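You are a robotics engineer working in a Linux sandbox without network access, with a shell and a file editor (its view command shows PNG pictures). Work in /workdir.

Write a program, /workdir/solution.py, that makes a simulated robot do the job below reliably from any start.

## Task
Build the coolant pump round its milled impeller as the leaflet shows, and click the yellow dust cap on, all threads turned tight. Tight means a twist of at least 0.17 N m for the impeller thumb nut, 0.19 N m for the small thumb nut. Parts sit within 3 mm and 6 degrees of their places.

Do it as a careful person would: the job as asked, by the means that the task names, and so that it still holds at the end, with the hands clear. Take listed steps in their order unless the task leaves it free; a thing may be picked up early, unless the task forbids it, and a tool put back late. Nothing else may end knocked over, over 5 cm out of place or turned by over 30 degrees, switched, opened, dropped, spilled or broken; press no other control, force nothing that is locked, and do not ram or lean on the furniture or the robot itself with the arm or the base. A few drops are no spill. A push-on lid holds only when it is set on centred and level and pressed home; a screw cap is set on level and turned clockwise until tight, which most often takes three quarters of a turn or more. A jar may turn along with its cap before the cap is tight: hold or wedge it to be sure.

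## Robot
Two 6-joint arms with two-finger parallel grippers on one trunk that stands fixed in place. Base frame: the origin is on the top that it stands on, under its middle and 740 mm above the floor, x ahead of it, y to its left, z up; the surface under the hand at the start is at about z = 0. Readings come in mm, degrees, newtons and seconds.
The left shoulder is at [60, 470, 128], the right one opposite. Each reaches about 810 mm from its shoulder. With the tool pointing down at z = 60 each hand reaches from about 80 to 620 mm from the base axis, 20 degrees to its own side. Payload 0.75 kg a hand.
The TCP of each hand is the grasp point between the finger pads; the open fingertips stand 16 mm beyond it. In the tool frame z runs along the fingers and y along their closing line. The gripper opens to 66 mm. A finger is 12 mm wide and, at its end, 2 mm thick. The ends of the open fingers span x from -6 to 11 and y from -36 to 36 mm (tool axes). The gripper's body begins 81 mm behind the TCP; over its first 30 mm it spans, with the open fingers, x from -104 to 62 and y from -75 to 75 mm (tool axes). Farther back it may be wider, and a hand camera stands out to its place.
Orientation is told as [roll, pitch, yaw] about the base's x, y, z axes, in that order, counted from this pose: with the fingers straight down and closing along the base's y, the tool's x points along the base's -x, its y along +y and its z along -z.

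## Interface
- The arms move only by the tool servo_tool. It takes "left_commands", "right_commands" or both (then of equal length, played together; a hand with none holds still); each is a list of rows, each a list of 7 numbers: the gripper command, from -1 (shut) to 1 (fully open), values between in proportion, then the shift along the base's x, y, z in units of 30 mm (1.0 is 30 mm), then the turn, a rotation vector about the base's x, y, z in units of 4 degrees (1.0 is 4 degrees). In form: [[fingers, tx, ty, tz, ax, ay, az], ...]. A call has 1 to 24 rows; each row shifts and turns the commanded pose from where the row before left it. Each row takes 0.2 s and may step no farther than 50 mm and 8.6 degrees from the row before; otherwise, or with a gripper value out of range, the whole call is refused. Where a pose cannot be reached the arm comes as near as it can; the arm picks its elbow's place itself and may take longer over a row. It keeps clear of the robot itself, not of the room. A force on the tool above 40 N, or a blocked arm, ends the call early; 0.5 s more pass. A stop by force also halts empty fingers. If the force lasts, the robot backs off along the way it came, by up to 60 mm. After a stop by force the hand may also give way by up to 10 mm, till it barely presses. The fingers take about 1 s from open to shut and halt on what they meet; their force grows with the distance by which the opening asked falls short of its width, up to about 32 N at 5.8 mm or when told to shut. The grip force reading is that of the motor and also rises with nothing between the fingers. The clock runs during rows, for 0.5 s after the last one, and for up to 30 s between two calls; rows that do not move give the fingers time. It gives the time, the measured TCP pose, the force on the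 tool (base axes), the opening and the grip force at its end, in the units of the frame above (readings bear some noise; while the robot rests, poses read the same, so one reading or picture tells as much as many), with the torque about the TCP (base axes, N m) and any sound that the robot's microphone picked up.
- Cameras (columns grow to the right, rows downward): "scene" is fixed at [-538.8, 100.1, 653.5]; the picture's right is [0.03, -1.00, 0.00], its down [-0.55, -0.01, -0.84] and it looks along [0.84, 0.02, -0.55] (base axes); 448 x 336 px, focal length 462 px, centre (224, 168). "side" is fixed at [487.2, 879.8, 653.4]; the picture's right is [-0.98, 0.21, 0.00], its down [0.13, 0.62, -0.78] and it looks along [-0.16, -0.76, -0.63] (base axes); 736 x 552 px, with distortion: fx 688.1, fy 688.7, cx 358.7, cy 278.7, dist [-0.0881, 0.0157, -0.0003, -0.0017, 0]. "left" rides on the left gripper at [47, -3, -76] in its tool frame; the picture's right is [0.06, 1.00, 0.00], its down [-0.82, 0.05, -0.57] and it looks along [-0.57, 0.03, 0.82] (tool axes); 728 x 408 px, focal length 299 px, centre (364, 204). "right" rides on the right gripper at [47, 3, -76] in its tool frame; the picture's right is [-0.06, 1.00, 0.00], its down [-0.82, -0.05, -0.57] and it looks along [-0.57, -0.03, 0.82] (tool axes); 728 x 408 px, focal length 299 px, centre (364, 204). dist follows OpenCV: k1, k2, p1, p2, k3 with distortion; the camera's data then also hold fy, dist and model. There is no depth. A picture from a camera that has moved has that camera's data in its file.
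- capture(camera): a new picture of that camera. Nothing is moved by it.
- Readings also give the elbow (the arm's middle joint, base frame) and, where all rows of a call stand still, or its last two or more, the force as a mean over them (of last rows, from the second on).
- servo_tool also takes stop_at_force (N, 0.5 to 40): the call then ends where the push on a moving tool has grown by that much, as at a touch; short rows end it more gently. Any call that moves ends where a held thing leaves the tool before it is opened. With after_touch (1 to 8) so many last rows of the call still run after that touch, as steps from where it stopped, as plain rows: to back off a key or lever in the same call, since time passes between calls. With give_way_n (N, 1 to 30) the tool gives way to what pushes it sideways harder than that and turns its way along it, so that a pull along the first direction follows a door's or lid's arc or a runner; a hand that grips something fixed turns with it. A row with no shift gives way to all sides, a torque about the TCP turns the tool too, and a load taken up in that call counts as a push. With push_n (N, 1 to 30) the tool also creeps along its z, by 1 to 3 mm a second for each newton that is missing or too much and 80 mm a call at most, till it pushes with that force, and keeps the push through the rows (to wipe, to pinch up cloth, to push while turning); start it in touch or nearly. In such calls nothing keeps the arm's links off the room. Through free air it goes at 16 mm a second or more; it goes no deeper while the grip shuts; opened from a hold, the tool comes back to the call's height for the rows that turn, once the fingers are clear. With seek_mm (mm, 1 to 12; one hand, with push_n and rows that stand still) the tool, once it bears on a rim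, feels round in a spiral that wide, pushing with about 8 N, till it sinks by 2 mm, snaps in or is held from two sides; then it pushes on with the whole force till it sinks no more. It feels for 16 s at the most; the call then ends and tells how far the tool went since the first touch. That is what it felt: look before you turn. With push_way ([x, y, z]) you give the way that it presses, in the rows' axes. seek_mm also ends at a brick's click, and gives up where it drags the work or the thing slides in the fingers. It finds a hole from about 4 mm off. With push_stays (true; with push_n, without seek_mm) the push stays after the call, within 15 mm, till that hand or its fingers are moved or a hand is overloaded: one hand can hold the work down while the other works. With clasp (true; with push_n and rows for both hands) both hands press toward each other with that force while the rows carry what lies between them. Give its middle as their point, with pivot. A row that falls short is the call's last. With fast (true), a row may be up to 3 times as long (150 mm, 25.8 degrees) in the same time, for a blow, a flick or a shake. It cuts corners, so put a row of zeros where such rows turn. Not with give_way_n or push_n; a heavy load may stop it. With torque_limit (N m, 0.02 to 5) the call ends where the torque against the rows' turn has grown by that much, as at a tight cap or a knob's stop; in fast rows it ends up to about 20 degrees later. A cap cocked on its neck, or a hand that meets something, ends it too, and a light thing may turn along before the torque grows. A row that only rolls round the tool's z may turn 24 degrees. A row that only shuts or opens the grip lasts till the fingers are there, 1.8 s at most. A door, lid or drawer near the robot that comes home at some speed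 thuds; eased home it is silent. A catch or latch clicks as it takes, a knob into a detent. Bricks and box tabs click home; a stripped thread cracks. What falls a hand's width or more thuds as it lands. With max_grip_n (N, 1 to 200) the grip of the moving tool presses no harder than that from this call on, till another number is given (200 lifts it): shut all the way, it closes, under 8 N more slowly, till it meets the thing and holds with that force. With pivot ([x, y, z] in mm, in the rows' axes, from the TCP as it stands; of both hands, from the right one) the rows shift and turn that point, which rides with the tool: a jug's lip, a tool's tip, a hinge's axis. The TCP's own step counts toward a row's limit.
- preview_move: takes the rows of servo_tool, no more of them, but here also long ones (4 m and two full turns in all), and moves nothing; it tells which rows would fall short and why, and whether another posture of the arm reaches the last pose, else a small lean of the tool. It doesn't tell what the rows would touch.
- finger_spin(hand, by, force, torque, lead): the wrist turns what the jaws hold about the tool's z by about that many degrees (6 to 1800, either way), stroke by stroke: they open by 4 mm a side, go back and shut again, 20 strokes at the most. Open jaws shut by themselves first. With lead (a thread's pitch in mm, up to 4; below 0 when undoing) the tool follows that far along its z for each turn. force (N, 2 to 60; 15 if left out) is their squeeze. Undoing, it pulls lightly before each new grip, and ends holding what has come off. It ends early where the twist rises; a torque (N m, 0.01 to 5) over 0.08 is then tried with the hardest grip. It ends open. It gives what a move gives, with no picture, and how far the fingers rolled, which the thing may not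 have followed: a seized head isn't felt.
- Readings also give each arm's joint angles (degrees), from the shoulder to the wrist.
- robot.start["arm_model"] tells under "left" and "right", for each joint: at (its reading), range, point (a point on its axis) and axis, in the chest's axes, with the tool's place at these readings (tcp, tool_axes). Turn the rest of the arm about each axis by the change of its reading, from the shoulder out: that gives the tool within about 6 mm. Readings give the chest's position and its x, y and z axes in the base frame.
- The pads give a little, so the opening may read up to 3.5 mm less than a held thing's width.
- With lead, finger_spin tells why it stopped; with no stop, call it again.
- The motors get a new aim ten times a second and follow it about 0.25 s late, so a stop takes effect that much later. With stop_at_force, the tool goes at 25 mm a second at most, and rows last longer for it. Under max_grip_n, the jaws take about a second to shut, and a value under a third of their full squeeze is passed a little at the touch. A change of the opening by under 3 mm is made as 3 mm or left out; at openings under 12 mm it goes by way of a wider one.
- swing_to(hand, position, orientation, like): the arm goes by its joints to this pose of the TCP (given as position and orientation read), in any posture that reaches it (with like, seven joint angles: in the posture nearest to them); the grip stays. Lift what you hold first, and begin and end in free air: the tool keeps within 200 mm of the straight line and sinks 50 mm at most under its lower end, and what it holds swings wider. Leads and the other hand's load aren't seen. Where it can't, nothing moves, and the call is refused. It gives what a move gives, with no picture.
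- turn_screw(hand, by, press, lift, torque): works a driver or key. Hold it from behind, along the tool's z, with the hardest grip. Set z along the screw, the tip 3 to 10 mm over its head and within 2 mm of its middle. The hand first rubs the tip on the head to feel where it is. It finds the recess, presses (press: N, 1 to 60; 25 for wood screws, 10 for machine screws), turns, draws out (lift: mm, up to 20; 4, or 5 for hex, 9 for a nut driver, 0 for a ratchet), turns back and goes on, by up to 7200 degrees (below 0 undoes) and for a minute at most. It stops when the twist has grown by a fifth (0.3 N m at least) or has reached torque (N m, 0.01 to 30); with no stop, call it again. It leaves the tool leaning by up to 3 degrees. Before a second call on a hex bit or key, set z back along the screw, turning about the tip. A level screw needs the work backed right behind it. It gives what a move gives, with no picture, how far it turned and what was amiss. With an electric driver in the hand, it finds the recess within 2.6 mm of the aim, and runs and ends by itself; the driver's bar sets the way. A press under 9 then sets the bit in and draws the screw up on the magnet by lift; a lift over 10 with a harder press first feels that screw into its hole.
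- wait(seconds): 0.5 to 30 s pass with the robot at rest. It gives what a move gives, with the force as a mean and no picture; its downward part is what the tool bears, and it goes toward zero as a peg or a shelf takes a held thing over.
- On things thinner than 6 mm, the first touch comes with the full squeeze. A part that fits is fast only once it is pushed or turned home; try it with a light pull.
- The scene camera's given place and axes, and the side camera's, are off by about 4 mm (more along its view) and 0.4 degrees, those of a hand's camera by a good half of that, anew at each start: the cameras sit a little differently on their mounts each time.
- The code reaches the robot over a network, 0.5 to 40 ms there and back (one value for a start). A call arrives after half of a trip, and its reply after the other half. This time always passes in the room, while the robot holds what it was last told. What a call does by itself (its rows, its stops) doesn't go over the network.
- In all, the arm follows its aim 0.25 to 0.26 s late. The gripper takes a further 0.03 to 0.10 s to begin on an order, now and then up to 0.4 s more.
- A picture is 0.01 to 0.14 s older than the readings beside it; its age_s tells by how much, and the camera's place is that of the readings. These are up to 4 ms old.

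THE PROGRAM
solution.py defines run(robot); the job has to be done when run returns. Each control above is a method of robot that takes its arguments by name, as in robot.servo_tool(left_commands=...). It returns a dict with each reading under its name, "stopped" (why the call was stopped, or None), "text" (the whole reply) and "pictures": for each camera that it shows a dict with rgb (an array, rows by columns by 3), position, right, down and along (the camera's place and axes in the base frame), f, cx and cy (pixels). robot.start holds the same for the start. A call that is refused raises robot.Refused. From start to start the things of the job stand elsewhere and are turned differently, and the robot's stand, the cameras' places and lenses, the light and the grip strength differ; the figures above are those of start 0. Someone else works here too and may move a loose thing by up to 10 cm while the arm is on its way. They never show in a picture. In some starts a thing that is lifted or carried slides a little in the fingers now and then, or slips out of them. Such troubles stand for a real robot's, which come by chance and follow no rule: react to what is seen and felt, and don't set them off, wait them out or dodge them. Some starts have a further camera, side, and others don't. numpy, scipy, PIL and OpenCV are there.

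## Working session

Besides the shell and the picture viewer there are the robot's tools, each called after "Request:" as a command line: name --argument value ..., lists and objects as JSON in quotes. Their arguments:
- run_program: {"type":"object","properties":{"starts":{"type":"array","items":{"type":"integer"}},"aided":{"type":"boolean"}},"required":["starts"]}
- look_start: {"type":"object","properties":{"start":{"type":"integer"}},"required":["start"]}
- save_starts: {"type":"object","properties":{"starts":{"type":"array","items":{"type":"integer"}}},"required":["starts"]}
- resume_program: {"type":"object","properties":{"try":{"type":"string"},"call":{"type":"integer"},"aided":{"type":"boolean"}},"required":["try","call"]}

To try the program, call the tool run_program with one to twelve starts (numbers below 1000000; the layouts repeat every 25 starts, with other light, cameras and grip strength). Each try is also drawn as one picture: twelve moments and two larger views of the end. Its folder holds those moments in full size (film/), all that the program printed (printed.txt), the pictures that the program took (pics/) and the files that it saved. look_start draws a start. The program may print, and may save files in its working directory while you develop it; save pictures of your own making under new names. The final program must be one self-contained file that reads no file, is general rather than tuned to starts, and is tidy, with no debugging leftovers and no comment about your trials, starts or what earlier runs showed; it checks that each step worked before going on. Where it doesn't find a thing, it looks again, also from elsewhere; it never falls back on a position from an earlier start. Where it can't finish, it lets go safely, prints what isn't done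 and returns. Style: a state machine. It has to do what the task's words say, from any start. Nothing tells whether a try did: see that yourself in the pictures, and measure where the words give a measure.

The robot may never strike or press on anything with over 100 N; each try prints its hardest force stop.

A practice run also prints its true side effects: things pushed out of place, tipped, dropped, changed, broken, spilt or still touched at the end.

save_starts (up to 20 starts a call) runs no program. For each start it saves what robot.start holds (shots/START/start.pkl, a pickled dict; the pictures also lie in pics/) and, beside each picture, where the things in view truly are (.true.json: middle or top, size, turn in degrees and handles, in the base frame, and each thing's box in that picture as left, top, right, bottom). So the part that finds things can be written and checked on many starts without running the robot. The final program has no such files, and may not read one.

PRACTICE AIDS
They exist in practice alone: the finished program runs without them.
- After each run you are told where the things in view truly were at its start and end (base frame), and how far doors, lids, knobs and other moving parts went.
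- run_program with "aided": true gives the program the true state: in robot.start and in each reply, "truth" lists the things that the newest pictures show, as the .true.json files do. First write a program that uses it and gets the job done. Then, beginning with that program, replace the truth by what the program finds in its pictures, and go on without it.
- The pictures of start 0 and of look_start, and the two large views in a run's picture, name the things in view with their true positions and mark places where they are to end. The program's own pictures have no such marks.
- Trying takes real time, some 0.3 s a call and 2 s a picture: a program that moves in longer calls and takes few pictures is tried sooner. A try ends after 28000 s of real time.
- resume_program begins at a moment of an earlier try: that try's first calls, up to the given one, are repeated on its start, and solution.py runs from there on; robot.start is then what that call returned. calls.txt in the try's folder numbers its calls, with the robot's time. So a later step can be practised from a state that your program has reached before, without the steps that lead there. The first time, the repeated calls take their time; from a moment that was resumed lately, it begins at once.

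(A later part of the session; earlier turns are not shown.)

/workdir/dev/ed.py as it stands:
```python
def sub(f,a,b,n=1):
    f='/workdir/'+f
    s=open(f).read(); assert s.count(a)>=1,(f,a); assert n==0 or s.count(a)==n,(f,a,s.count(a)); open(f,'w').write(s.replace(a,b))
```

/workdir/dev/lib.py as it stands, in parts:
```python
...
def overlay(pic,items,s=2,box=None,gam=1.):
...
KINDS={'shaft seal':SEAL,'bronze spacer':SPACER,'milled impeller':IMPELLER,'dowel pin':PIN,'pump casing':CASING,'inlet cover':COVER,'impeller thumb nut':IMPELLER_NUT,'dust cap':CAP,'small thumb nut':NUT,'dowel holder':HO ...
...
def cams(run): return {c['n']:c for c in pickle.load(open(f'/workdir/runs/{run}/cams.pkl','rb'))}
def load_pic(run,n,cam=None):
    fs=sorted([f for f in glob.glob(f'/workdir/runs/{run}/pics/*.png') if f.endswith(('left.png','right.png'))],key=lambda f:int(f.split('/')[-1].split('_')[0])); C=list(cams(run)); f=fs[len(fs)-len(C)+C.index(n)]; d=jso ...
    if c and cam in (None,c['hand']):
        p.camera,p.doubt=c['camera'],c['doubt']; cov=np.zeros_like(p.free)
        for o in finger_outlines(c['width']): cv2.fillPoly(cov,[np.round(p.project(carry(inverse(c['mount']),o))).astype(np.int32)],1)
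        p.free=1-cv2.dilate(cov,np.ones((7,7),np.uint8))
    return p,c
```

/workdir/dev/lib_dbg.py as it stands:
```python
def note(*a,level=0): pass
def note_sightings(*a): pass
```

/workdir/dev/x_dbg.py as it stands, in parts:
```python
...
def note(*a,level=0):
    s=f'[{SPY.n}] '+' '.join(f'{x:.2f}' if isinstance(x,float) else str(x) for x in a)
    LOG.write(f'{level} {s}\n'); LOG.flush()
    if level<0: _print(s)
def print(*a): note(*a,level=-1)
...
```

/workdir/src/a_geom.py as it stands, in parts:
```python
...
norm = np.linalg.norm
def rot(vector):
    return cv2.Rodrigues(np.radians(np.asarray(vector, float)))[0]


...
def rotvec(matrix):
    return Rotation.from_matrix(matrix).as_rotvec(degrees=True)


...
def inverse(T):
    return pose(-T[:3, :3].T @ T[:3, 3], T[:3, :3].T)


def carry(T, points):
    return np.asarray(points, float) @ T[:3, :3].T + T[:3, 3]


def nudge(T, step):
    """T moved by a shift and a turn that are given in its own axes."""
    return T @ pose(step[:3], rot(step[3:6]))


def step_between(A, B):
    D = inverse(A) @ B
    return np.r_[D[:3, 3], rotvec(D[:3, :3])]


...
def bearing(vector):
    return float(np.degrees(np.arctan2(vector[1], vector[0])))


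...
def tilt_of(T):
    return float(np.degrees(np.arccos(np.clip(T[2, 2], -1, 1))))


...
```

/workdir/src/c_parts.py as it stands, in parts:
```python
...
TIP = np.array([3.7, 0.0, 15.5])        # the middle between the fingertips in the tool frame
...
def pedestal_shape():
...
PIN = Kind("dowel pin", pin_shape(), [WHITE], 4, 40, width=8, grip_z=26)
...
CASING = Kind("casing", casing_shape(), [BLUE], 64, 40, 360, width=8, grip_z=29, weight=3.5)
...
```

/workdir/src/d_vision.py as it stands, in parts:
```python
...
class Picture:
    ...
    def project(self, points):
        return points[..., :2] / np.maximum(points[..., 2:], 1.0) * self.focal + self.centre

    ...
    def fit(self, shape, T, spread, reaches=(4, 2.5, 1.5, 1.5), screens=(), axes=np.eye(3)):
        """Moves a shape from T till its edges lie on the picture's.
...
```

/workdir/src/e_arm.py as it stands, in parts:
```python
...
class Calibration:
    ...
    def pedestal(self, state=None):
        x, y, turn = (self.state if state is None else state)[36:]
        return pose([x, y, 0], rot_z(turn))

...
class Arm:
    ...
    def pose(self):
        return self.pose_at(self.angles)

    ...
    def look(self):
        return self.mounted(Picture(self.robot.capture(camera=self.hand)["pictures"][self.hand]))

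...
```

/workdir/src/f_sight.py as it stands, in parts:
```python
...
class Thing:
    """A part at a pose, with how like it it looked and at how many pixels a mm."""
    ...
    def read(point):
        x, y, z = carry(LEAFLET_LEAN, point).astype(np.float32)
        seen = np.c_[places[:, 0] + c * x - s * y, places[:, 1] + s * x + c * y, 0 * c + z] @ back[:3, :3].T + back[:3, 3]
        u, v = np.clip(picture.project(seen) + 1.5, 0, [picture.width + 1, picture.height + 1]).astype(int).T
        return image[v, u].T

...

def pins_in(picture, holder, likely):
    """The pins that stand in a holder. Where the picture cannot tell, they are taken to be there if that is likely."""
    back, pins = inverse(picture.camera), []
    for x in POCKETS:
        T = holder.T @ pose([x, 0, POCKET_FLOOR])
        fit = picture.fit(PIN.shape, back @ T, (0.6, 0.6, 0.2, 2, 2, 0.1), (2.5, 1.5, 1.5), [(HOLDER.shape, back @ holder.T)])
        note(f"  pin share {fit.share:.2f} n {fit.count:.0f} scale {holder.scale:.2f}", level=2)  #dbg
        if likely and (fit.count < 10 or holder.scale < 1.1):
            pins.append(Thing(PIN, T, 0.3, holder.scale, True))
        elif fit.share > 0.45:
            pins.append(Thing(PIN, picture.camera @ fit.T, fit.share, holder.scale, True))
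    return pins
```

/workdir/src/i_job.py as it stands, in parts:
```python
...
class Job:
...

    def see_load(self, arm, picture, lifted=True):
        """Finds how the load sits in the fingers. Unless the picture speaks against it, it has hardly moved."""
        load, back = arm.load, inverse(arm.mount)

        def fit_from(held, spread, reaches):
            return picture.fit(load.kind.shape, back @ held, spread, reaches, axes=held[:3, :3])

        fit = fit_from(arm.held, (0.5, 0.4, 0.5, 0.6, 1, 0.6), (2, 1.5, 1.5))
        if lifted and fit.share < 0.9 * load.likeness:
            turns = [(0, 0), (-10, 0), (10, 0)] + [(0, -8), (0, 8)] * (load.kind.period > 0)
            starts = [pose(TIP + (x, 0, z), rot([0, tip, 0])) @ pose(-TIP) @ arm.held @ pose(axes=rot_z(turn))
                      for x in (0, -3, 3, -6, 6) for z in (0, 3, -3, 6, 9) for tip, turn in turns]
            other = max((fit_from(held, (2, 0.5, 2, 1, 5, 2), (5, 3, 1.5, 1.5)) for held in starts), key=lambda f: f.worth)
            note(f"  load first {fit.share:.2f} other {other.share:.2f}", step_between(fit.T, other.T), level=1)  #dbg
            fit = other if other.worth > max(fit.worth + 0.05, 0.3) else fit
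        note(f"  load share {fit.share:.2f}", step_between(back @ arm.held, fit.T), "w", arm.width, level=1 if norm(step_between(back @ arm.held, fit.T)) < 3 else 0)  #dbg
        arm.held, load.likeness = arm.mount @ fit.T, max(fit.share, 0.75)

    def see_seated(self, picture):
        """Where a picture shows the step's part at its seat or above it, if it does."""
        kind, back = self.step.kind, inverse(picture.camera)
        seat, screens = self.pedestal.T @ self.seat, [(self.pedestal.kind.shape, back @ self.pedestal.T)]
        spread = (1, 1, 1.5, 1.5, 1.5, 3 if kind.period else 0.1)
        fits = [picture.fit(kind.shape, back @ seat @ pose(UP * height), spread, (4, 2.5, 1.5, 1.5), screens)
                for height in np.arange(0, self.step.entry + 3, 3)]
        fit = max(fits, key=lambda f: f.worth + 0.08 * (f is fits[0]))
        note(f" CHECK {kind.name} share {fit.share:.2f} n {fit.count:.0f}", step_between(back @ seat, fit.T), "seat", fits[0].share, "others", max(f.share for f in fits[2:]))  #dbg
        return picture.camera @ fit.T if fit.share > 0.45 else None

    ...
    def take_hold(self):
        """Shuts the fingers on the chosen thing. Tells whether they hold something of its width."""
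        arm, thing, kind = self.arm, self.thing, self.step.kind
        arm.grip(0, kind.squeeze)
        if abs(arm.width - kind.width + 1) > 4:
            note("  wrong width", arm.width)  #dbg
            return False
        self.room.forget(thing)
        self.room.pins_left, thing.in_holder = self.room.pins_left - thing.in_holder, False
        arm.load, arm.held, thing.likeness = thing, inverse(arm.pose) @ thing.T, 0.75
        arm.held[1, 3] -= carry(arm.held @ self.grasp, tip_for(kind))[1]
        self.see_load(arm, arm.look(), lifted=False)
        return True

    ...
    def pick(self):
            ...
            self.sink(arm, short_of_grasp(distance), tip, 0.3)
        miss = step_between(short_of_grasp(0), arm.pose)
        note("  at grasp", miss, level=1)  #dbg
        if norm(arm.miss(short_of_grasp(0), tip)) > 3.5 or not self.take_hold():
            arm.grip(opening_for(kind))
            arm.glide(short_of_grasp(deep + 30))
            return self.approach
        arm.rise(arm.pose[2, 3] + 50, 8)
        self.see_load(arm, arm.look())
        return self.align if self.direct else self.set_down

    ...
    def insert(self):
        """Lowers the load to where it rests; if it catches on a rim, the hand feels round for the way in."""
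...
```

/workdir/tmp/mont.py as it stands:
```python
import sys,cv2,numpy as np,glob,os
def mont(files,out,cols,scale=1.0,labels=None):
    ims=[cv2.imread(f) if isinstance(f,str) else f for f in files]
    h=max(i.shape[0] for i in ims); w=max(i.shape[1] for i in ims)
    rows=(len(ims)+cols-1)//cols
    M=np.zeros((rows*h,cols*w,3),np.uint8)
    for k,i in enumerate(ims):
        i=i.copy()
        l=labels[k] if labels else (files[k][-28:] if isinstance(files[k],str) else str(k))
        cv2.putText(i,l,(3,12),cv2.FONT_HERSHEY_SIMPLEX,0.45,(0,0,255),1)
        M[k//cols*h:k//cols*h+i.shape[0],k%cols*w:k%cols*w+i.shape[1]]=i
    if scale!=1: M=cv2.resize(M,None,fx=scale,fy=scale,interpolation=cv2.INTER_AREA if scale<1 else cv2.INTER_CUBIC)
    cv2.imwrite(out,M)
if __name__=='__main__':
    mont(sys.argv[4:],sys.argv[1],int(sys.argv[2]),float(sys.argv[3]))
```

```bash
cd /workdir; for r in runs/019_*; do echo "-- $r"; awk '/== (pick|align|set_down)/{st=$4" "$5} /load first/ {print st, $0}' $r/log.txt | cut -c1-170; done; python3 - <<'E'
import sys; sys.path.insert(0,'/workdir/dev')
from lib import *
C=cams('019_start116')
c=[c for c in C.values() if c['load']][3]
print([t for t in c['truth']][:3])
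E
```

```text
-- runs/019_start103
pick shaft 1 [37]   load first 0.62 other 0.63 [ 0.1 -0.  -0.  -0.  -0.3  0. ]
align shaft 1 [39]   load first 0.60 other 0.61 [ 0.1 -0.  -0.1 -0.  -0.3  0. ]
align shaft 1 [46]   load first 0.57 other 0.58 [-0.1  0.   0.1  0.1  0.3  0. ]
align dowel 1 [165]   load first 0.81 other 0.81 [ 0.2  0.  -0.4 -0.1  0.3 -0. ]
pick impeller 1 [203]   load first 0.70 other 0.71 [ 0.   0.  -0.   0.   0.  -0.5]
align impeller 1 [205]   load first 0.56 other 0.56 [ 0.   0.  -0.3  0.2  0.   0. ]
align impeller 1 [212]   load first 0.63 other 0.64 [-0.1  0.2 -0.6  0.9  0.3  0.5]
pick impeller 1 [266]   load first 0.55 other 0.56 [-0.1  0.   0.2 -0.  -0.  -0. ]
align impeller 1 [268]   load first 0.62 other 0.63 [-0.  -0.   0.1 -0.1 -0.1 -0. ]
align impeller 1 [275]   load first 0.64 other 0.64 [-0.1  0.   0.3  0.  -0.   0. ]
align impeller 1 [280]   load first 0.60 other 0.60 [ 0.2 -0.1 -0.2 -0.2 -0.2 -0.1]
align impeller 1 [287]   load first 0.63 other 0.63 [ 0.1 -0.  -0.3 -0.   0.3  0.1]
align inlet 1 [403]   load first 0.21 other 0.69 [-0.7  0.3 -3.8  0.6  1.   7.2]
pick small 1 [443]   load first 0.67 other 0.69 [ 0.1 -0.5 -0.6 -0.8 -0.2 -0. ]
align small 1 [452]   load first 0.64 other 0.66 [ 0.1 -0.2 -0.  -0.8 -0.2  0. ]
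pick small 1 [521]   load first 0.65 other 0.72 [-0.   0.4 -0.9 -0.9 -0.3  0.1]
pick small 1 [548]   load first 0.65 other 0.66 [ 0.2 -0.5 -0.7 -0.7 -0.3  0. ]
align small 1 [628]   load first 0.73 other 0.76 [ 0.2  0.4 -0.8 -0.3  0.4 -0.1]
-- runs/019_start104
align shaft 1 [39]   load first 0.66 other 0.67 [-0.1  0.   0.2  0.1  0.3 -0.1]
align shaft 1 [46]   load first 0.63 other 0.66 [-0.2 -0.   0.4 -0.   0.7  0. ]
pick dowel 1 [161]   load first 0.54 other 0.55 [ 1.   1.3 -2.1  3.1 -2.2  0.3]
align impeller 1 [204]   load first 0.16 other 0.80 [-0.2  0.4 -2.8  1.   0.5  0.5]
pick impeller 1 [242]   load first 0.60 other 0.60 [ 0.1 -0.2 -0.4 -0.1 -0.   0. ]
align impeller 1 [244]   load first 0.63 other 0.63 [ 0.  -0.1 -0.1  0.1 -0.   0. ]
align impeller 1 [251]   load first 0.64 other 0.63 [ 0.   0.   0.1  0.  -0.1  0. ]
align casing 1 [319]   load first 0.26 other 0.39 [-0.1 -0.1 -0.5 -0.1  0.3 -1.5]
align inlet 1 [368]   load first 0.77 other 0.77 [ 0.  0. -0. -0. -0.  0.]
align inlet 1 [375]   load first 0.28 other 0.83 [-0.1 -0.5 -2.5 -0.7  0.3 -2.8]
align inlet 1 [386]   load first 0.11 other 0.79 [ 2.3  2.6  4.4  1.  -3.1  0.3]
align small 1 [512]   load first 0.69 other 0.70 [ 0.2 -0.2 -0.3 -0.3 -0.5  0. ]
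align small 1 [581]   load first 0.28 other 0.81 [-0.2 -0.3 -2.2 -2.5  2.4 -0. ]
-- runs/019_start109
pick dowel 1 [129]   load first 0.66 other 0.75 [-0.7 -1.1 -1.1  0.1  0.2  0.3]
align dowel 1 [150]   load first 0.75 other 0.76 [ 0.1  0.2  0.4 -0.2  0.1 -0.1]
pick impeller 1 [228]   load first 0.65 other 0.67 [-0.   0.   0.1 -0.  -0.  -0.3]
set_down impeller 1 [273]   load first 0.63 other 0.63 [-0.4  0.1  0.5  0.1  0.1 -0. ]
pick impeller 1 [297]   load first 0.63 other 0.63 [ 0.  -0.1 -0.  -0.2 -0.1  0. ]
align impeller 1 [306]   load first 0.66 other 0.66 [ 0.1 -0.3 -0.4 -0.2 -0.   0. ]
pick small 1 [505]   load first 0.54 other 0.59 [-0.   0.  -0.5 -0.7 -0.7  0. ]
align small 1 [535]   load first 0.68 other 0.69 [ 0.1 -0.2 -0.5  0.6  0.2  0. ]
align small 1 [542]   load first 0.66 other 0.67 [ 0.  -0.1 -0.3  0.4  0.2  0.1]
align dust 1 [768]   load first 0.65 other 0.81 [ 0.  -0.3 -0.5 -2.9  0.4  0.1]
-- runs/019_start110
pick bronze 1 [83]   load first 0.76 other 0.74 [ 0.2 -0.1 -0.4 -0.3 -0.5 -0. ]
pick dowel 1 [165]   load first 0.66 other 0.68 [ 0.3  0.8  1.8 -1.3  0.8 -0. ]
pick impeller 1 [205]   load first 0.73 other 0.76 [ 0.  -0.  -0.2  0.1  0.1 -0.6]
pick impeller 1 [247]   load first 0.66 other 0.66 [ 0.  -0.  -0.  -0.  -0.1  0. ]
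pick casing 1 [321]   load first 0.20 other 0.34 [-0.3  0.5  1.1 -0.2 -1.1 -0.1]
align casing 1 [326]   load first 0.21 other 0.32 [-1.8 -1.2 -3.2  0.1  0.9 -8.2]
align casing 1 [334]   load first 0.20 other 0.33 [-0.2  0.4  0.5 -0.2 -0.8 -0.2]
pick small 1 [587]   load first 0.68 other 0.79 [ 0.7 -0.5 -1.4  0.1  0.7 -0. ]
align dust 1 [662]   load first 0.75 other 0.76 [ 0.1 -0.3 -0.5 -3.3 -1.1  0. ]
-- runs/019_start116
pick shaft 1 [37]   load first 0.67 other 0.68 [-0.1  0.1  0.2  0.3  0.2 -0.2]
align bronze 1 [84]   load first 0.62 other 0.87 [-1.1  1.7  3.4 -0.8 -0.9 -0. ]
pick dowel 1 [125]   load first 0.66 other 0.70 [ 0.2 -0.3  0.6 -1.7 -0.9  0.1]
align dowel 1 [135]   load first 0.59 other 0.69 [ 1.9 -3.9 -1.4 -2.5 -1.2  0.2]
pick dowel 1 [173]   load first 0.65 other 0.65 [-0.1  0.4  0.5 -0.1 -0.  -0. ]
align dowel 1 [175]   load first 0.67 other 0.75 [ 0.1 -0.9 -0.  -1.2 -0.1  0.3]
align dowel 1 [182]   load first 0.53 other 0.62 [-0.1 -1.3 -1.7  0.6  0.5  0.3]
align impeller 1 [217]   load first 0.70 other 0.70 [ 0.   0.1  0.   0.1 -0.   0.2]
pick impeller 1 [258]   load first 0.65 other 0.65 [ 0.   0.  -0.   0.1  0.   0. ]
align impeller 1 [267]   load first 0.63 other 0.64 [ 0.3  0.1 -0.5  0.1 -0.2  0.1]
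pick inlet 1 [411]   load first 0.73 other 0.73 [-0.1  0.  -0.1  0.   0.  -0. ]
align small 1 [457]   load first 0.61 other 0.61 [-0.1 -0.2 -0.  -1.2  0.4  0. ]
align small 1 [590]   load first 0.66 other 0.70 [ 0.   0.1 -0.3  1.1  0.2 -0.1]
align small 1 [670]   load first 0.66 other 0.68 [ 0.6 -0.3 -1.  -0.1 -0.2 -0.1]
align dust 1 [754]   load first 0.66 other 0.67 [-0.  -0.   0.   0.   0.1 -0.1]
-- runs/019_start123
align dowel 1 [127]   load first 0.75 other 0.75 [ 0.  -0.  -0.  -0.   0.   0.1]
align dowel 1 [187]   load first 0.73 other 0.74 [ 0.4 -1.  -1.9  0.8  0.7  0.1]
align inlet 1 [391]   load first 0.19 other 0.88 [-0.1 -0.1 -3.7 -0.1  0.   3.9]
align small 1 [440]   load first 0.67 other 0.70 [ 0.4 -1.  -1.  -2.  -0.9  0.2]
pick dust 1 [688]   load first 0.80 other 0.80 [-0. -0.  0. -0.  0.  0.]
[{'name': 'shaft seal', 'centre': [310.0, 80.0, 113.0], 'size': [28.0, 28.0, 9.0], 'yaw': 179.0, 'tilt': 0, 'foot_top_z': [108.0, 117.0]}, {'name': 'bronze spacer', 'centre': [185.0, 268.0, 5.0], 'size': [21.0, 21.0, 9.0], 'yaw': 89.0, 'tilt': 0, 'foot_top_z': [0.0, 9.0]}, {'name': 'milled impeller', 'centre': [82.0, 170.0, 16.0], 'size': [56.0, 56.0, 31.0], 'yaw': 0.0, 'tilt': 0, 'foot_top_z': [0.0, 31.0]}]
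```

```bash
cd /workdir; cat > tmp/c1.py <<'E'
import sys; sys.path.insert(0,'/workdir/dev')
from lib import *
import glob
for run in sorted(glob.glob('/workdir/runs/01[89]_*')):
    run=run.split('/')[-1]
    for n,c in cams(run).items():
        if c['load']!='casing': continue
        p,c=load_pic(run,n); back=inverse(c['mount']); held=c['held']
        f0=p.fit(CASING.shape,back@held,(0.5, 0.4, 0.5, 0.6, 1, 0.6),(2,1.5,1.5),axes=held[:3,:3])
        t=[t for t in c['truth'] if t['name']=='pump casing'] if c['truth'] else []
        W=c['camera']@f0.T
        print(run,n,'share %.2f n %.0f'%(f0.share,f0.count),'w',c['width'],'tilt est %.1f'%tilt_of(W),'truth tilt',t and t[0]['tilt'], t and (t[0]['yaw'],round(bearing(W[:3,0]))), t and t[0]['foot_top_z'], round(W[2,3],1))
E
python3 tmp/c1.py
```

```text
018_start0 319 share 0.85 n 86 w 8.4 tilt est 0.2 truth tilt 0 (-141.0, -141) [0.0, 40.0] -1.1
018_start0 321 share 0.85 n 86 w 8.4 tilt est 0.3 truth tilt 0 (-141.0, -140) [50.0, 90.0] 49.0
018_start0 323 share 0.82 n 86 w 8.4 tilt est 0.6 truth tilt 1 (-135.0, -135) [142.0, 183.0] 142.3
018_start0 328 share 0.82 n 86 w 8.4 tilt est 0.4 truth tilt 0 (-135.0, -135) [110.0, 151.0] 110.3
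018_start0 330 share 0.82 n 88 w 8.4 tilt est 0.4 truth tilt 0 (-135.0, -135) [106.0, 147.0] 105.6
018_start0 332 share 0.82 n 88 w 8.4 tilt est 0.3 truth tilt 0 (-135.0, -135) [104.0, 145.0] 104.1
018_start0 335 share 0.82 n 88 w 8.4 tilt est 0.4 truth tilt 0 (-135.0, -135) [140.0, 181.0] 139.6
018_start0 340 share 0.81 n 88 w 8.4 tilt est 0.2 truth tilt 0 (-135.0, -135) [110.0, 150.0] 109.3
018_start0 342 share 0.82 n 88 w 8.4 tilt est 0.1 truth tilt 0 (-135.0, -135) [106.0, 146.0] 105.6
018_start0 344 share 0.82 n 88 w 8.4 tilt est 0.2 truth tilt 0 (-135.0, -135) [104.0, 144.0] 103.1
018_start16 315 share 0.88 n 62 w 8.2 tilt est 0.3 truth tilt 0 (101.0, 101) [0.0, 40.0] -1.0
018_start16 317 share 0.88 n 62 w 8.2 tilt est 0.3 truth tilt 0 (101.0, 101) [51.0, 92.0] 50.5
018_start16 320 share 0.83 n 62 w 8.2 tilt est 0.4 truth tilt 0 (-90.0, -90) [145.0, 186.0] 144.4
018_start16 325 share 0.82 n 62 w 8.2 tilt est 0.3 truth tilt 0 (-90.0, -90) [109.0, 150.0] 109.1
018_start16 327 share 0.83 n 62 w 8.2 tilt est 0.1 truth tilt 0 (-90.0, -90) [107.0, 148.0] 107.0
018_start16 329 share 0.82 n 62 w 8.2 tilt est 0.2 truth tilt 0 (-90.0, -90) [104.0, 145.0] 103.9
019_start103 353 share 0.84 n 85 w 8.4 tilt est 0.1 truth tilt 0 (-139.0, -139) [0.0, 40.0] -1.0
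019_start103 355 share 0.82 n 85 w 8.4 tilt est 0.4 truth tilt 0 (-139.0, -139) [49.0, 90.0] 48.5
019_start103 357 share 0.78 n 85 w 8.4 tilt est 0.9 truth tilt 1 (-135.0, -135) [147.0, 189.0] 147.6
019_start103 362 share 0.79 n 85 w 8.4 tilt est 0.2 truth tilt 0 (-135.0, -135) [108.0, 149.0] 107.7
019_start103 364 share 0.79 n 85 w 8.4 tilt est 0.5 truth tilt 0 (-135.0, -135) [107.0, 148.0] 107.1
019_start103 366 share 0.79 n 85 w 8.4 tilt est 0.4 truth tilt 0 (-135.0, -135) [104.0, 145.0] 103.9
019_start104 315 share 0.85 n 89 w 7.6 tilt est 0.1 truth tilt 0 (-64.0, -64) [0.0, 40.0] -1.5
019_start104 317 share 0.86 n 89 w 7.6 tilt est 0.1 truth tilt 0 (-65.0, -65) [49.0, 89.0] 47.9
019_start104 319 share 0.26 n 89 w 7.3 tilt est 0.6 truth tilt 1 (-138.0, -135) [141.0, 184.0] 142.2
019_start104 324 share 0.78 n 88 w 7.3 tilt est 0.4 truth tilt 0 (-136.0, -136) [112.0, 152.0] 111.2
019_start104 326 share 0.78 n 88 w 7.3 tilt est 0.5 truth tilt 0 (-136.0, -136) [108.0, 148.0] 107.1
019_start104 328 share 0.80 n 88 w 7.3 tilt est 0.8 truth tilt 0 (-136.0, -136) [105.0, 146.0] 104.8
019_start109 373 share 0.92 n 93 w 7.8 tilt est 0.3 truth tilt 0 (47.0, 48) [0.0, 40.0] -0.6
019_start109 375 share 0.90 n 93 w 7.8 tilt est 0.5 truth tilt 0 (47.0, 48) [50.0, 91.0] 50.4
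019_start109 378 share 0.85 n 93 w 7.8 tilt est 0.3 truth tilt 1 (-135.0, -134) [140.0, 181.0] 140.2
019_start109 383 share 0.84 n 93 w 7.8 tilt est 0.4 truth tilt 0 (-135.0, -134) [111.0, 151.0] 110.1
019_start109 385 share 0.85 n 93 w 7.8 tilt est 0.3 truth tilt 0 (-136.0, -135) [106.0, 146.0] 105.1
019_start109 387 share 0.85 n 93 w 7.8 tilt est 0.4 truth tilt 0 (-136.0, -135) [105.0, 145.0] 104.0
019_start110 319 share 0.29 n 87 w 7.7 tilt est 0.3 truth tilt 0 (-52.0, -51) [0.0, 40.0] -0.3
019_start110 321 share 0.20 n 88 w 7.7 tilt est 0.2 truth tilt 2 (-53.0, -52) [51.0, 95.0] 54.2
019_start110 326 share 0.21 n 87 w 7.7 tilt est 0.7 truth tilt 3 (-138.0, -136) [170.0, 215.0] 173.7
019_start110 332 share 0.19 n 87 w 7.7 tilt est 0.2 truth tilt 2 (-137.0, -135) [105.0, 151.0] 109.6
019_start110 334 share 0.20 n 87 w 7.7 tilt est 0.1 truth tilt 2 (-138.0, -136) [102.0, 147.0] 106.2
019_start110 336 share 0.23 n 86 w 7.7 tilt est 0.5 truth tilt 2 (-138.0, -136) [100.0, 144.0] 103.5
019_start116 361 share 0.88 n 64 w 8.3 tilt est 0.2 truth tilt 0 (101.0, 101) [0.0, 40.0] -1.2
019_start116 363 share 0.87 n 66 w 8.3 tilt est 0.6 truth tilt 0 (101.0, 101) [52.0, 93.0] 51.0
019_start116 366 share 0.81 n 67 w 8.3 tilt est 0.5 truth tilt 0 (-90.0, -89) [146.0, 187.0] 145.5
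019_start116 371 share 0.83 n 66 w 8.3 tilt est 0.4 truth tilt 0 (-90.0, -90) [111.0, 152.0] 110.3
019_start116 373 share 0.83 n 66 w 8.3 tilt est 0.3 truth tilt 0 (-90.0, -90) [108.0, 148.0] 107.8
019_start116 375 share 0.82 n 66 w 8.3 tilt est 0.3 truth tilt 0 (-90.0, -90) [102.0, 143.0] 102.0
019_start123 339 share 0.87 n 86 w 8.4 tilt est 0.1 truth tilt 0 (-130.0, -130) [0.0, 40.0] -1.1
019_start123 341 share 0.84 n 86 w 8.4 tilt est 0.2 truth tilt 0 (-130.0, -130) [53.0, 93.0] 51.6
019_start123 343 share 0.81 n 86 w 8.4 tilt est 0.3 truth tilt 0 (-90.0, -90) [144.0, 184.0] 143.9
019_start123 349 share 0.82 n 86 w 8.4 tilt est 0.2 truth tilt 1 (-90.0, -91) [110.0, 151.0] 109.5
019_start123 351 share 0.83 n 86 w 8.4 tilt est 0.3 truth tilt 0 (-90.0, -91) [109.0, 150.0] 108.8
019_start123 353 share 0.80 n 86 w 8.4 tilt est 0.3 truth tilt 0 (-90.0, -91) [104.0, 144.0] 103.6
```

```bash
cd /workdir; cat > tmp/c2.py <<'E'
import sys; sys.path.insert(0,'/workdir/dev')
from lib import *
rng=np.random.default_rng(0)
for run,n in (('019_start110',319),('019_start110',326),('019_start104',319)):
    p,c=load_pic(run,n); back=inverse(c['mount']); held=c['held']
    res=[]; t0=time.time()
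    for k in range(200):
        d=rng.normal(size=6)*[2,1,3,3,4,3]
        H=pose(TIP+d[:3],rot(d[3:]))@pose(-TIP)@held
        f=p.fit(CASING.shape,back@H,(3,2,3,4,5,4),(8,5,3,1.5,1.5),axes=H[:3,:3])
        D=pose(-TIP)@c['mount']@f.T@inverse(held)@pose(TIP)
        res.append((f.share,*D[:3,3],*rotvec(D[:3,:3])))
    res=np.array(sorted(res,reverse=True)); print(run,n,time.time()-t0,(res[:,0]>.7).mean()); print(res[[0,1,2,10,30]])
E
python3 tmp/c2.py
```

```text
019_start110 319 1.6833298206329346 0.19
[[ 0.91  0.51  0.42  0.18  0.5  -0.23  1.16]
 [ 0.91  0.51  0.41  0.18  0.49 -0.22  1.16]
 [ 0.91  0.52  0.43  0.15  0.48 -0.23  1.16]
 [ 0.91  0.52  0.43  0.16  0.49 -0.23  1.16]
 [ 0.91  0.52  0.43  0.17  0.49 -0.22  1.16]]
019_start110 326 1.6727302074432373 0.04
[[ 0.86  0.45  0.45  0.27 -0.98 -1.34  2.76]
 [ 0.86  0.44  0.44  0.29 -0.97 -1.34  2.77]
 [ 0.86  0.44  0.44  0.29 -0.96 -1.34  2.77]
 [ 0.39  3.6   0.66 -0.96 -2.56 -1.45 -2.38]
 [ 0.31 -0.27  2.03  0.94 -1.62 -1.25 -0.48]]
019_start104 319 1.682694673538208 0.105
[[ 0.81  1.43 -0.08  0.82  0.28  0.89  2.65]
 [ 0.81  1.43 -0.08  0.82  0.29  0.89  2.65]
 [ 0.81  1.43 -0.08  0.82  0.28  0.9   2.65]
 [ 0.8   1.43 -0.08  0.83  0.28  0.91  2.65]
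 [ 0.37  1.77  1.    1.09 -2.3   1.77  1.1 ]]
```

```bash
cd /workdir; cat > tmp/c3.py <<'E'
import sys; sys.path.insert(0,'/workdir/dev')
from lib import *
import glob
K={k.name:(n,k) for n,k in KINDS.items()}
np.set_printoptions(precision=1,formatter={'float':lambda x:'%5.1f'%x})
for kind in ('bronze spacer','dowel pin'):
  for run in sorted(glob.glob('/workdir/runs/01[89]_*')):
    run=run.split('/')[-1]; out=[]; last=None
    for n,c in cams(run).items():
        if c['load']!=kind or not c['truth']: continue
        tn,k=K[kind]; Tt=c['camera']@inverse(c['mount']); W=Tt@c['held']; cen=carry(W,[0,0,k.height/2])
        ts=[t for t in c['truth'] if t['name']==tn]
        if not ts: continue
        t=min(ts,key=lambda t:norm(t['centre']-cen)); e=Tt[:3,:3].T@(cen-t['centre'])
        if last is not None and n-last>12: print(run,' '.join(out)); out=[]
        out.append(f"{n}:{e[[0,2]]}t{tilt_of(W)-t['tilt']:+.0f}"); last=n
    print(run,' '.join(out))
E
python3 tmp/c3.py
```

```text
018_start0 92:[  0.4  -0.1]t+0 94:[  0.2  -0.2]t+0 96:[  1.2  -0.4]t+0 101:[  1.1  -0.2]t+0 103:[  0.5  -0.5]t+0 105:[  0.8  -0.1]t+0
018_start16 80:[  2.7   3.5]t+0 82:[  2.6   3.6]t-1 84:[  3.8   1.5]t-2 89:[  3.7   0.6]t-2 91:[  3.7   0.5]t-2 93:[  4.0   0.5]t-2
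018_start2 81:[  7.9   0.8]t+0 83:[  7.6   0.6]t+0 85:[  4.1   0.1]t+0 90:[  4.1   0.1]t-0 92:[  3.6  -0.6]t-1 94:[  3.5  -0.4]t-1 97:[  3.9  -0.3]t-1 102:[  4.1  -0.2]t-1 104:[  3.8  -0.9]t-1 106:[  4.0  -0.2]t-1 109:[  4.0  -0.7]t-1 114:[  4.1  -0.2]t+0 116:[  4.2  -0.8]t-1 118:[  4.2  -0.8]t-1
018_start23 83:[ -3.6   0.4]t+0 85:[ -4.1   0.3]t+0 87:[ -2.3  -0.6]t-1 92:[ -2.2  -0.6]t-1 94:[ -2.0  -0.1]t-1 96:[ -2.2  -0.6]t-1
019_start103 82:[ -0.3   0.6]t+0 84:[ -1.0   0.8]t+1 86:[  0.3  -0.1]t-0 91:[  0.2  -0.2]t-1 93:[ -0.3  -0.1]t-1 95:[  0.1  -0.7]t-1
019_start104 81:[  2.6   1.6]t+0 83:[  2.1   1.1]t+1 85:[  2.4   0.2]t-1 90:[  2.1   0.3]t-2 92:[  2.3  -0.3]t-2 94:[  2.1   0.0]t-2
019_start109 85:[ 15.8   1.6]t+0 87:[ 14.9   0.8]t+1 89:[ 10.5   0.6]t-0 94:[ 10.8   0.5]t-1 96:[ 10.5  -0.5]t-1 98:[ 10.6  -0.3]t-1
019_start110 81:[ -3.5  -0.4]t+0 83:[ -3.3  -0.6]t+0 85:[ -2.1  -1.2]t+0 90:[ -1.4  -1.0]t+0 92:[ -1.0  -1.0]t+0 94:[ -2.0  -1.0]t+0
019_start116 80:[  2.4   3.5]t+0 82:[  2.4   3.2]t+0 84:[  2.5   3.6]t+0 89:[  4.0  -0.1]t-2 91:[  4.1  -0.2]t-2 93:[  4.2   0.3]t-2
019_start123 80:[ -3.2   0.1]t+0 82:[ -3.4  -0.3]t+0 84:[ -2.2  -0.6]t-1 89:[ -2.1  -1.0]t-1 91:[ -1.9  -0.6]t-1 93:[ -2.1  -0.0]t-1
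018_start0 134:[ -1.4   1.2]t+0 136:[ -0.7   1.4]t+1 138:[  0.3   0.1]t-1 143:[  0.7  -0.4]t-1 145:[  0.7   0.1]t-1 147:[  0.9   0.2]t-1
018_start0 169:[ -0.6   1.6]t+0 171:[ -0.4   1.9]t+1 173:[  1.1   0.5]t+0 178:[  1.0   0.2]t+0 180:[  1.0   0.8]t+0 182:[  1.0   0.5]t+0
018_start16 126:[ -0.3   1.0]t+0 128:[ -1.2   1.1]t+1 130:[ -1.2   0.3]t+0 135:[ -0.9   0.3]t-0 137:[ -0.7   0.3]t-1 139:[ -0.4   0.4]t-1
018_start16 163:[ -0.6   1.4]t+1 165:[  0.2   1.0]t-0 167:[ -0.9   0.8]t-1 172:[ -0.6   1.5]t-0 174:[ -1.3   0.9]t-0 176:[ -0.8   1.3]t-0
018_start2 150:[ -0.2   0.4]t+1 152:[ -0.5   0.9]t+1 154:[ -1.0  -1.9]t-3
018_start2 182:[  0.8  -0.3]t+1 184:[  0.6  -0.1]t+1 186:[ -3.1   1.4]t-1 191:[ -2.5   1.6]t-1 193:[ -2.4   1.0]t-1 195:[ -3.0   1.0]t-1
018_start23 125:[  0.3   0.1]t-1 127:[  0.5  -0.0]t-0 129:[ -0.1   0.9]t+0 134:[ -0.3   1.4]t-1 137:[ -0.6   0.8]t-1
018_start23 166:[ -1.4   0.4]t+1 168:[ -0.9   0.5]t+1 170:[ -1.4   0.4]t+0 175:[ -0.3   0.3]t-2 177:[  0.2  -0.0]t-2 179:[ -0.2  -0.1]t-2
019_start103 124:[ -0.4  -0.5]t+0 126:[ -0.7  -0.5]t+0 128:[  0.0   0.5]t+1 133:[  0.3   0.1]t-1 135:[ -0.0   0.2]t-1 137:[ -0.5   0.2]t-0
019_start103 161:[ -0.7   0.9]t+1 163:[ -0.8   0.1]t+0 165:[  0.2   0.6]t-1 170:[  0.7   0.3]t-1 172:[  0.3  -0.4]t-2 174:[  0.3   0.3]t-2
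019_start104 123:[  1.7  -1.4]t+0 125:[  1.9  -1.4]t+1 127:[  1.4  -0.8]t-1 132:[  2.1  -1.0]t-2 134:[  2.2  -1.3]t-2 136:[  2.4  -0.6]t-2
019_start104 159:[ -1.8   1.2]t-1 161:[ -2.2   1.7]t+0 163:[ -0.5   0.1]t+0 168:[ -0.4  -0.3]t-1 170:[ -0.6   0.2]t-1 172:[ -0.7   0.7]t-1
019_start109 127:[  5.5  -2.4]t-1 129:[  6.0  -2.9]t-0 131:[ 10.7  -1.6]t+1 136:[ 11.2  -1.2]t+0 138:[  9.9  -0.9]t+0 140:[ 10.3  -1.3]t+0 143:[  9.5  -1.0]t+0 148:[ 10.2  -0.9]t-1 150:[ 10.1  -1.1]t-1 152:[  9.8  -0.6]t-1
019_start109 176:[  6.7  -0.8]t+0 178:[  6.6  -0.5]t-1 180:[ 10.2  -0.5]t+0 185:[  8.8  -1.0]t-1 187:[  9.8  -0.8]t-1 189:[  9.1  -0.9]t-1 192:[  9.8  -0.6]t-1 197:[  9.1  -0.2]t-1 199:[  8.6  -0.2]t-1 201:[  8.8  -1.0]t-1
019_start110 124:[  1.6  -0.1]t+1 126:[  1.6   0.2]t+1 128:[  2.7  -0.4]t-1 133:[  2.7  -1.1]t-1 135:[  2.1  -0.5]t-2 137:[  2.3   0.2]t-1
019_start110 163:[  0.1   0.7]t+0 165:[  0.2   1.4]t+0 167:[  1.5   0.3]t-1 172:[  1.6   0.5]t-1 174:[  1.1  -0.1]t+1 176:[  0.9  -0.1]t-0
019_start116 123:[ -1.2   1.3]t+1 125:[ -0.8   1.1]t+0 127:[ -0.4   1.2]t-0 133:[ -0.5   0.7]t-1 135:[ -0.1   1.3]t-0 137:[ -2.3   3.5]t+1
019_start116 171:[ -0.0   0.6]t+1 173:[ -0.3   1.0]t+0 175:[ -0.2   0.3]t-1 180:[ -0.2   0.6]t+0 182:[ -0.6   1.4]t+0 184:[ -1.6   2.6]t+1
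019_start123 123:[  0.4   0.1]t+0 125:[ -0.1   0.5]t+0 127:[ -0.8   1.6]t-0 133:[ -0.2   1.5]t+0 135:[ -0.0   0.8]t-0 137:[  0.6   1.5]t-1
019_start123 164:[  0.1   0.9]t+0 166:[ -0.4   1.3]t+1 168:[ -1.1   1.2]t+0 173:[ -0.6   1.9]t-1 175:[ -0.8   2.1]t-1 177:[ -1.3   1.9]t-0 180:[ -1.1   2.0]t+0 185:[ -1.4   1.3]t+0 187:[ -0.9   1.6]t+0 189:[ -1.3   1.5]t+0
```

```bash
cd /workdir; tar czf bak/v3.tgz src dev; cat > tmp/e1.py <<'E'
import sys; sys.path.insert(0,'/workdir/dev')
from ed import sub
s=open('/workdir/src/i_job.py').read()
a=s.index('    def see_load('); b=s.index('    def see_seated(')
s=s[:a]+'''    def see_load(self, arm, picture):
        """Finds how the load sits in the fingers."""
        load, screens = arm.load, [(self.pedestal.kind.shape, inverse(picture.camera) @ self.pedestal.T)]
        fit = fit_in_hand(picture, load, arm.held, arm.mount, screens)
        note(f"  load share {fit.share:.2f}", step_between(arm.held, arm.mount @ fit.T), "w", arm.width, level=1 if norm(step_between(arm.held, arm.mount @ fit.T)) < 3 and fit.share > 0.5 else 0)  #dbg
        arm.held, load.likeness = arm.mount @ fit.T, max(fit.share, 0.75)

'''+s[b:]
s=s.replace('self.see_load(arm, arm.look(), lifted=False)','self.see_load(arm, arm.look())')
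open('/workdir/src/i_job.py','w').write(s)
sub('src/f_sight.py','''def pins_in(''','''def fit_in_hand(picture, load, held, mount, screens):
    """The fit of a load that was last seen at pose held of the tool. Unless the picture speaks against it, it has hardly moved."""
    shape, back, usual = load.kind.shape, inverse(mount), np.array([1.2, 0.6, 3.5, 1.5, 4, 4 if load.kind.period else 0.5])

    def merit(fit):
        slip = step_between(pose(TIP), mount @ fit.T @ inverse(held) @ pose(TIP))
        return fit.worth - 0.01 * ((slip / usual)[:5] ** 2).sum()

    best = picture.fit(shape, back @ held, (0.5, 0.4, 0.5, 0.6, 1, 0.6), (2, 1.5, 1.5), screens, held[:3, :3])
    mark = merit(best) + 0.05
    for slip in np.random.default_rng(0).normal(size=(300, 6)) * usual:
        if best.share > 0.9 * load.likeness:
            break
        start = nudge(pose(TIP), slip) @ pose(-TIP) @ held
        fit = picture.fit(shape, back @ start, (2, 1, 2, 2, 5, 3), (7, 4, 2.5, 1.5, 1.5), screens, start[:3, :3])
        if merit(fit) > mark:
            best, mark = fit, merit(fit)
    return best


def pins_in(''')
E
python3 tmp/e1.py; cat > tmp/c4.py <<'E'
import sys; sys.path.insert(0,'/workdir/dev')
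from lib import *
import glob
K={k.name:(n,k) for n,k in KINDS.items()}
rng=np.random.default_rng(1); ped=pedestal_shape()
np.set_printoptions(precision=1,formatter={'float':lambda x:'%5.1f'%x})
stats={}
for run in sys.argv[1:]:
    prev=None
    for n,c in cams(run).items():
        if not c['load']: prev=None; continue
        if rng.random()>0.45: continue
        k=K[c['load']][1]; p,c=load_pic(run,n); scr=[(ped,inverse(p.camera)@c['ped'])]
        th=Thing(k,None,0.75); t0=time.time()
        f=fit_in_hand(p,th,c['held'],c['mount'],scr); H=c['mount']@f.T; d0=step_between(c['held'],H); t1=time.time()-t0
        if norm(d0[:3])>1.5 or f.share<.5: print(run,n,k.name,'share %.2f'%f.share,d0,'%.1fs'%t1)
        # the prior is the true pose before a slide
        slip=np.array([0,0,rng.uniform(2,4.5),0,rng.normal()*3,rng.normal()*4*(k.period>0)])
        P=nudge(pose(TIP),-slip)@pose(-TIP)@H; th.likeness=max(f.share,.75)
        g=fit_in_hand(p,th,P,c['mount'],scr); e=step_between(H,c['mount']@g.T)
        stats.setdefault(k.name,[]).append((norm(e[:2]),abs(e[2]),norm(e[3:5]),abs(e[5])*(k.period>0),t1))
for k,v in stats.items():
    v=np.array(v); print(k,len(v),'med',np.median(v,0),'90%',np.percentile(v,90,axis=0),'max',v.max(0))
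E
(python3 tmp/c4.py 019_start110 019_start116 019_start103 > tmp/o1.txt & python3 tmp/c4.py 019_start104 019_start109 019_start123 > tmp/o2.txt; wait); cat tmp/o1.txt tmp/o2.txt
```

```text
019_start110 124 dowel pin share 0.50 [  0.5   0.9   0.1   1.4  -0.7  -0.4] 1.6s
019_start110 326 casing share 0.86 [ -1.5   0.6  -1.4   2.2  -0.4  -2.4] 0.0s
019_start110 332 casing share 0.86 [ -1.7   0.6  -1.6   2.3  -0.1  -2.5] 0.0s
019_start110 334 casing share 0.86 [ -1.7   0.6  -1.6   2.3  -0.1  -2.5] 0.0s
019_start110 336 casing share 0.87 [ -1.6   0.3  -1.6   1.9  -0.1  -2.6] 0.0s
019_start116 80 bronze spacer share 0.85 [ -0.5   1.0   2.2  -1.8  -0.9  -0.2] 0.0s
019_start116 84 bronze spacer share 0.87 [ -0.9   1.4   3.1  -1.4  -1.7  -0.1] 0.0s
019_start116 171 dowel pin share 0.39 [ -0.2   0.0  -0.0  -0.2   0.1   0.0] 1.6s
019_start116 180 dowel pin share 0.68 [ -0.0  -1.9  -1.8  -0.1   0.5  -0.1] 0.0s
019_start103 124 dowel pin share 0.37 [  0.0  -0.1  -0.0  -0.0   0.0   0.0] 1.6s
019_start103 161 dowel pin share 0.47 [ -0.0  -0.0   0.0   0.1  -0.2  -0.0] 1.6s
019_start103 264 impeller thumb nut share 0.46 [  0.1   0.0   0.3  -0.1  -0.2  -0.0] 1.8s
019_start103 403 inlet cover share 0.69 [ -0.4   0.3  -3.9   0.5   0.6   7.4] 0.3s
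shaft seal 5 med [  0.1   0.1   0.3   0.0   1.8] 90% [  0.1   0.3   0.5   0.0   1.8] max [  0.2   0.3   0.5   0.0   1.8]
bronze spacer 9 med [  0.1   0.2   0.4   0.0   0.0] 90% [  0.3   0.5   0.9   0.0   0.0] max [  0.5   0.7   1.0   0.0   0.0]
dowel pin 15 med [  0.3   0.6   0.6   0.0   0.0] 90% [  1.1   1.3   2.5   0.0   1.6] max [  1.5   1.8   3.2   0.0   1.6]
impeller 8 med [  0.0   0.0   0.1   1.1   0.0] 90% [  0.0   0.1   0.1   1.9   2.0] max [  0.0   0.1   0.1   2.2   2.0]
impeller thumb nut 8 med [  0.1   0.2   0.2   0.0   1.9] 90% [  0.2   0.6   0.5   0.0   1.9] max [  0.3   1.0   0.8   0.0   2.0]
casing 8 med [  0.0   0.0   0.0   0.0   0.0] 90% [  0.1   0.1   0.1   0.0   0.0] max [  0.1   0.1   0.1   0.0   0.0]
inlet cover 9 med [  0.0   0.0   0.0   0.0   0.0] 90% [  0.1   0.1   0.2   0.0   0.1] max [  0.2   0.2   0.7   0.1   0.3]
small thumb nut 27 med [  0.2   0.1   0.8   0.0   0.0] 90% [  0.4   0.4   1.2   0.0   1.7] max [  0.8   0.8   1.6   0.0   1.8]
dust cap 6 med [  0.0   0.1   0.1   0.0   0.0] 90% [  0.1   0.1   0.2   0.0   0.9] max [  0.1   0.1   0.3   0.0   1.7]
019_start104 123 dowel pin share 0.30 [ -0.0   0.1  -0.1  -0.2   0.1   0.0] 1.6s
019_start104 386 inlet cover share 0.79 [  2.5   2.9   4.6   1.3  -3.1   0.1] 0.0s
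019_start123 123 dowel pin share 0.44 [  0.2  -0.0   0.2   0.3   0.1  -0.0] 1.6s
019_start123 137 dowel pin share 0.28 [ -0.9   1.6   5.0  -0.3  -1.6   0.7] 0.3s
shaft seal 8 med [  0.0   0.0   0.2   0.0   0.0] 90% [  0.1   0.1   0.3   0.0   1.8] max [  0.1   0.1   0.3   0.0   1.8]
bronze spacer 9 med [  0.1   0.2   0.3   0.0   0.0] 90% [  0.2   0.3   0.6   0.0   0.0] max [  0.2   0.4   0.9   0.0   0.0]
dowel pin 18 med [  0.6   0.8   0.6   0.0   0.0] 90% [  1.0   1.6   1.2   0.0   0.7] max [  1.3   2.1   1.8   0.0   1.6]
impeller 6 med [  0.0   0.0   0.0   0.9   0.0] 90% [  0.0   0.0   0.1   1.2   0.0] max [  0.0   0.0   0.1   1.3   0.0]
impeller thumb nut 9 med [  0.1   0.1   0.2   0.0   1.8] 90% [  0.1   0.1   0.3   0.0   1.8] max [  0.1   0.2   0.4   0.0   1.9]
casing 10 med [  0.0   0.0   0.0   0.0   0.0] 90% [  0.1   0.0   0.1   0.1   0.0] max [  0.1   0.0   0.2   0.1   0.0]
inlet cover 13 med [  0.0   0.0   0.0   0.0   0.0] 90% [  0.0   0.0   0.0   0.0   0.0] max [  0.0   0.0   0.1   0.0   0.0]
small thumb nut 24 med [  0.2   0.2   0.9   0.0   0.0] 90% [  0.5   0.5   1.6   0.0   1.7] max [  0.6   0.8   2.7   0.0   1.8]
dust cap 10 med [  0.1   0.1   0.1   0.0   0.0] 90% [  0.2   0.5   3.0   0.0   0.0] max [  0.3   0.6   3.4   0.0   0.0]
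```

```bash
cd /workdir; cat > tmp/c5.py <<'E'
import sys; sys.path.insert(0,'/workdir/dev')
from lib import *
ped=pedestal_shape(); ims=[]
for run,n in (('019_start123',125),('019_start123',135),('019_start123',137),('019_start116',180),('019_start116',135),('019_start109',150),('019_start104',170),('019_start110',174)):
    p,c=load_pic(run,n); scr=[(ped,inverse(p.camera)@c['ped'])]
    f=fit_in_hand(p,Thing(PIN,None,.75),c['held'],c['mount'],scr); u,v=p.project(carry(f.T,[0,0,20])); print(run,n,f.share,f.count,step_between(c['held'],c['mount']@f.T))
    box=(int(u-35),int(v-60),int(u+35),int(v+60))
    ims.append(np.vstack([overlay(p,[],3,box),overlay(p,[(PIN.shape,f.T,scr)],3,box)]))
cv2.imwrite('/workdir/tmp/v.png',np.hstack(ims))
E
python3 tmp/c5.py
```

```text
019_start123 125 0.8426387669780898 22.900000000000002 [ 0.03 -0.07  0.05 -0.12 -0.26  0.  ]
019_start123 135 0.7930879521960733 22.900000000000002 [ 0.02 -0.06  0.11 -0.2  -0.07  0.  ]
019_start123 137 0.28015273934808904 8.0 [-0.95  1.64  4.97 -0.25 -1.56  0.75]
019_start116 180 0.6782323633358234 20.9 [-0.02 -1.89 -1.78 -0.06  0.48 -0.12]
019_start116 135 0.7022832315697016 16.0 [-0.04 -0.    0.08 -0.22 -0.03  0.  ]
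019_start109 150 0.7523348676313434 21.6 [ 0.14  0.07  0.01  0.06 -0.15  0.  ]
019_start104 170 0.9543942444534937 19.9 [-0.06  0.08  0.04  0.07 -0.08 -0.  ]
019_start110 174 0.8980023964501724 20.6 [-0.01 -0.05  0.1  -0.19  0.2   0.  ]
```

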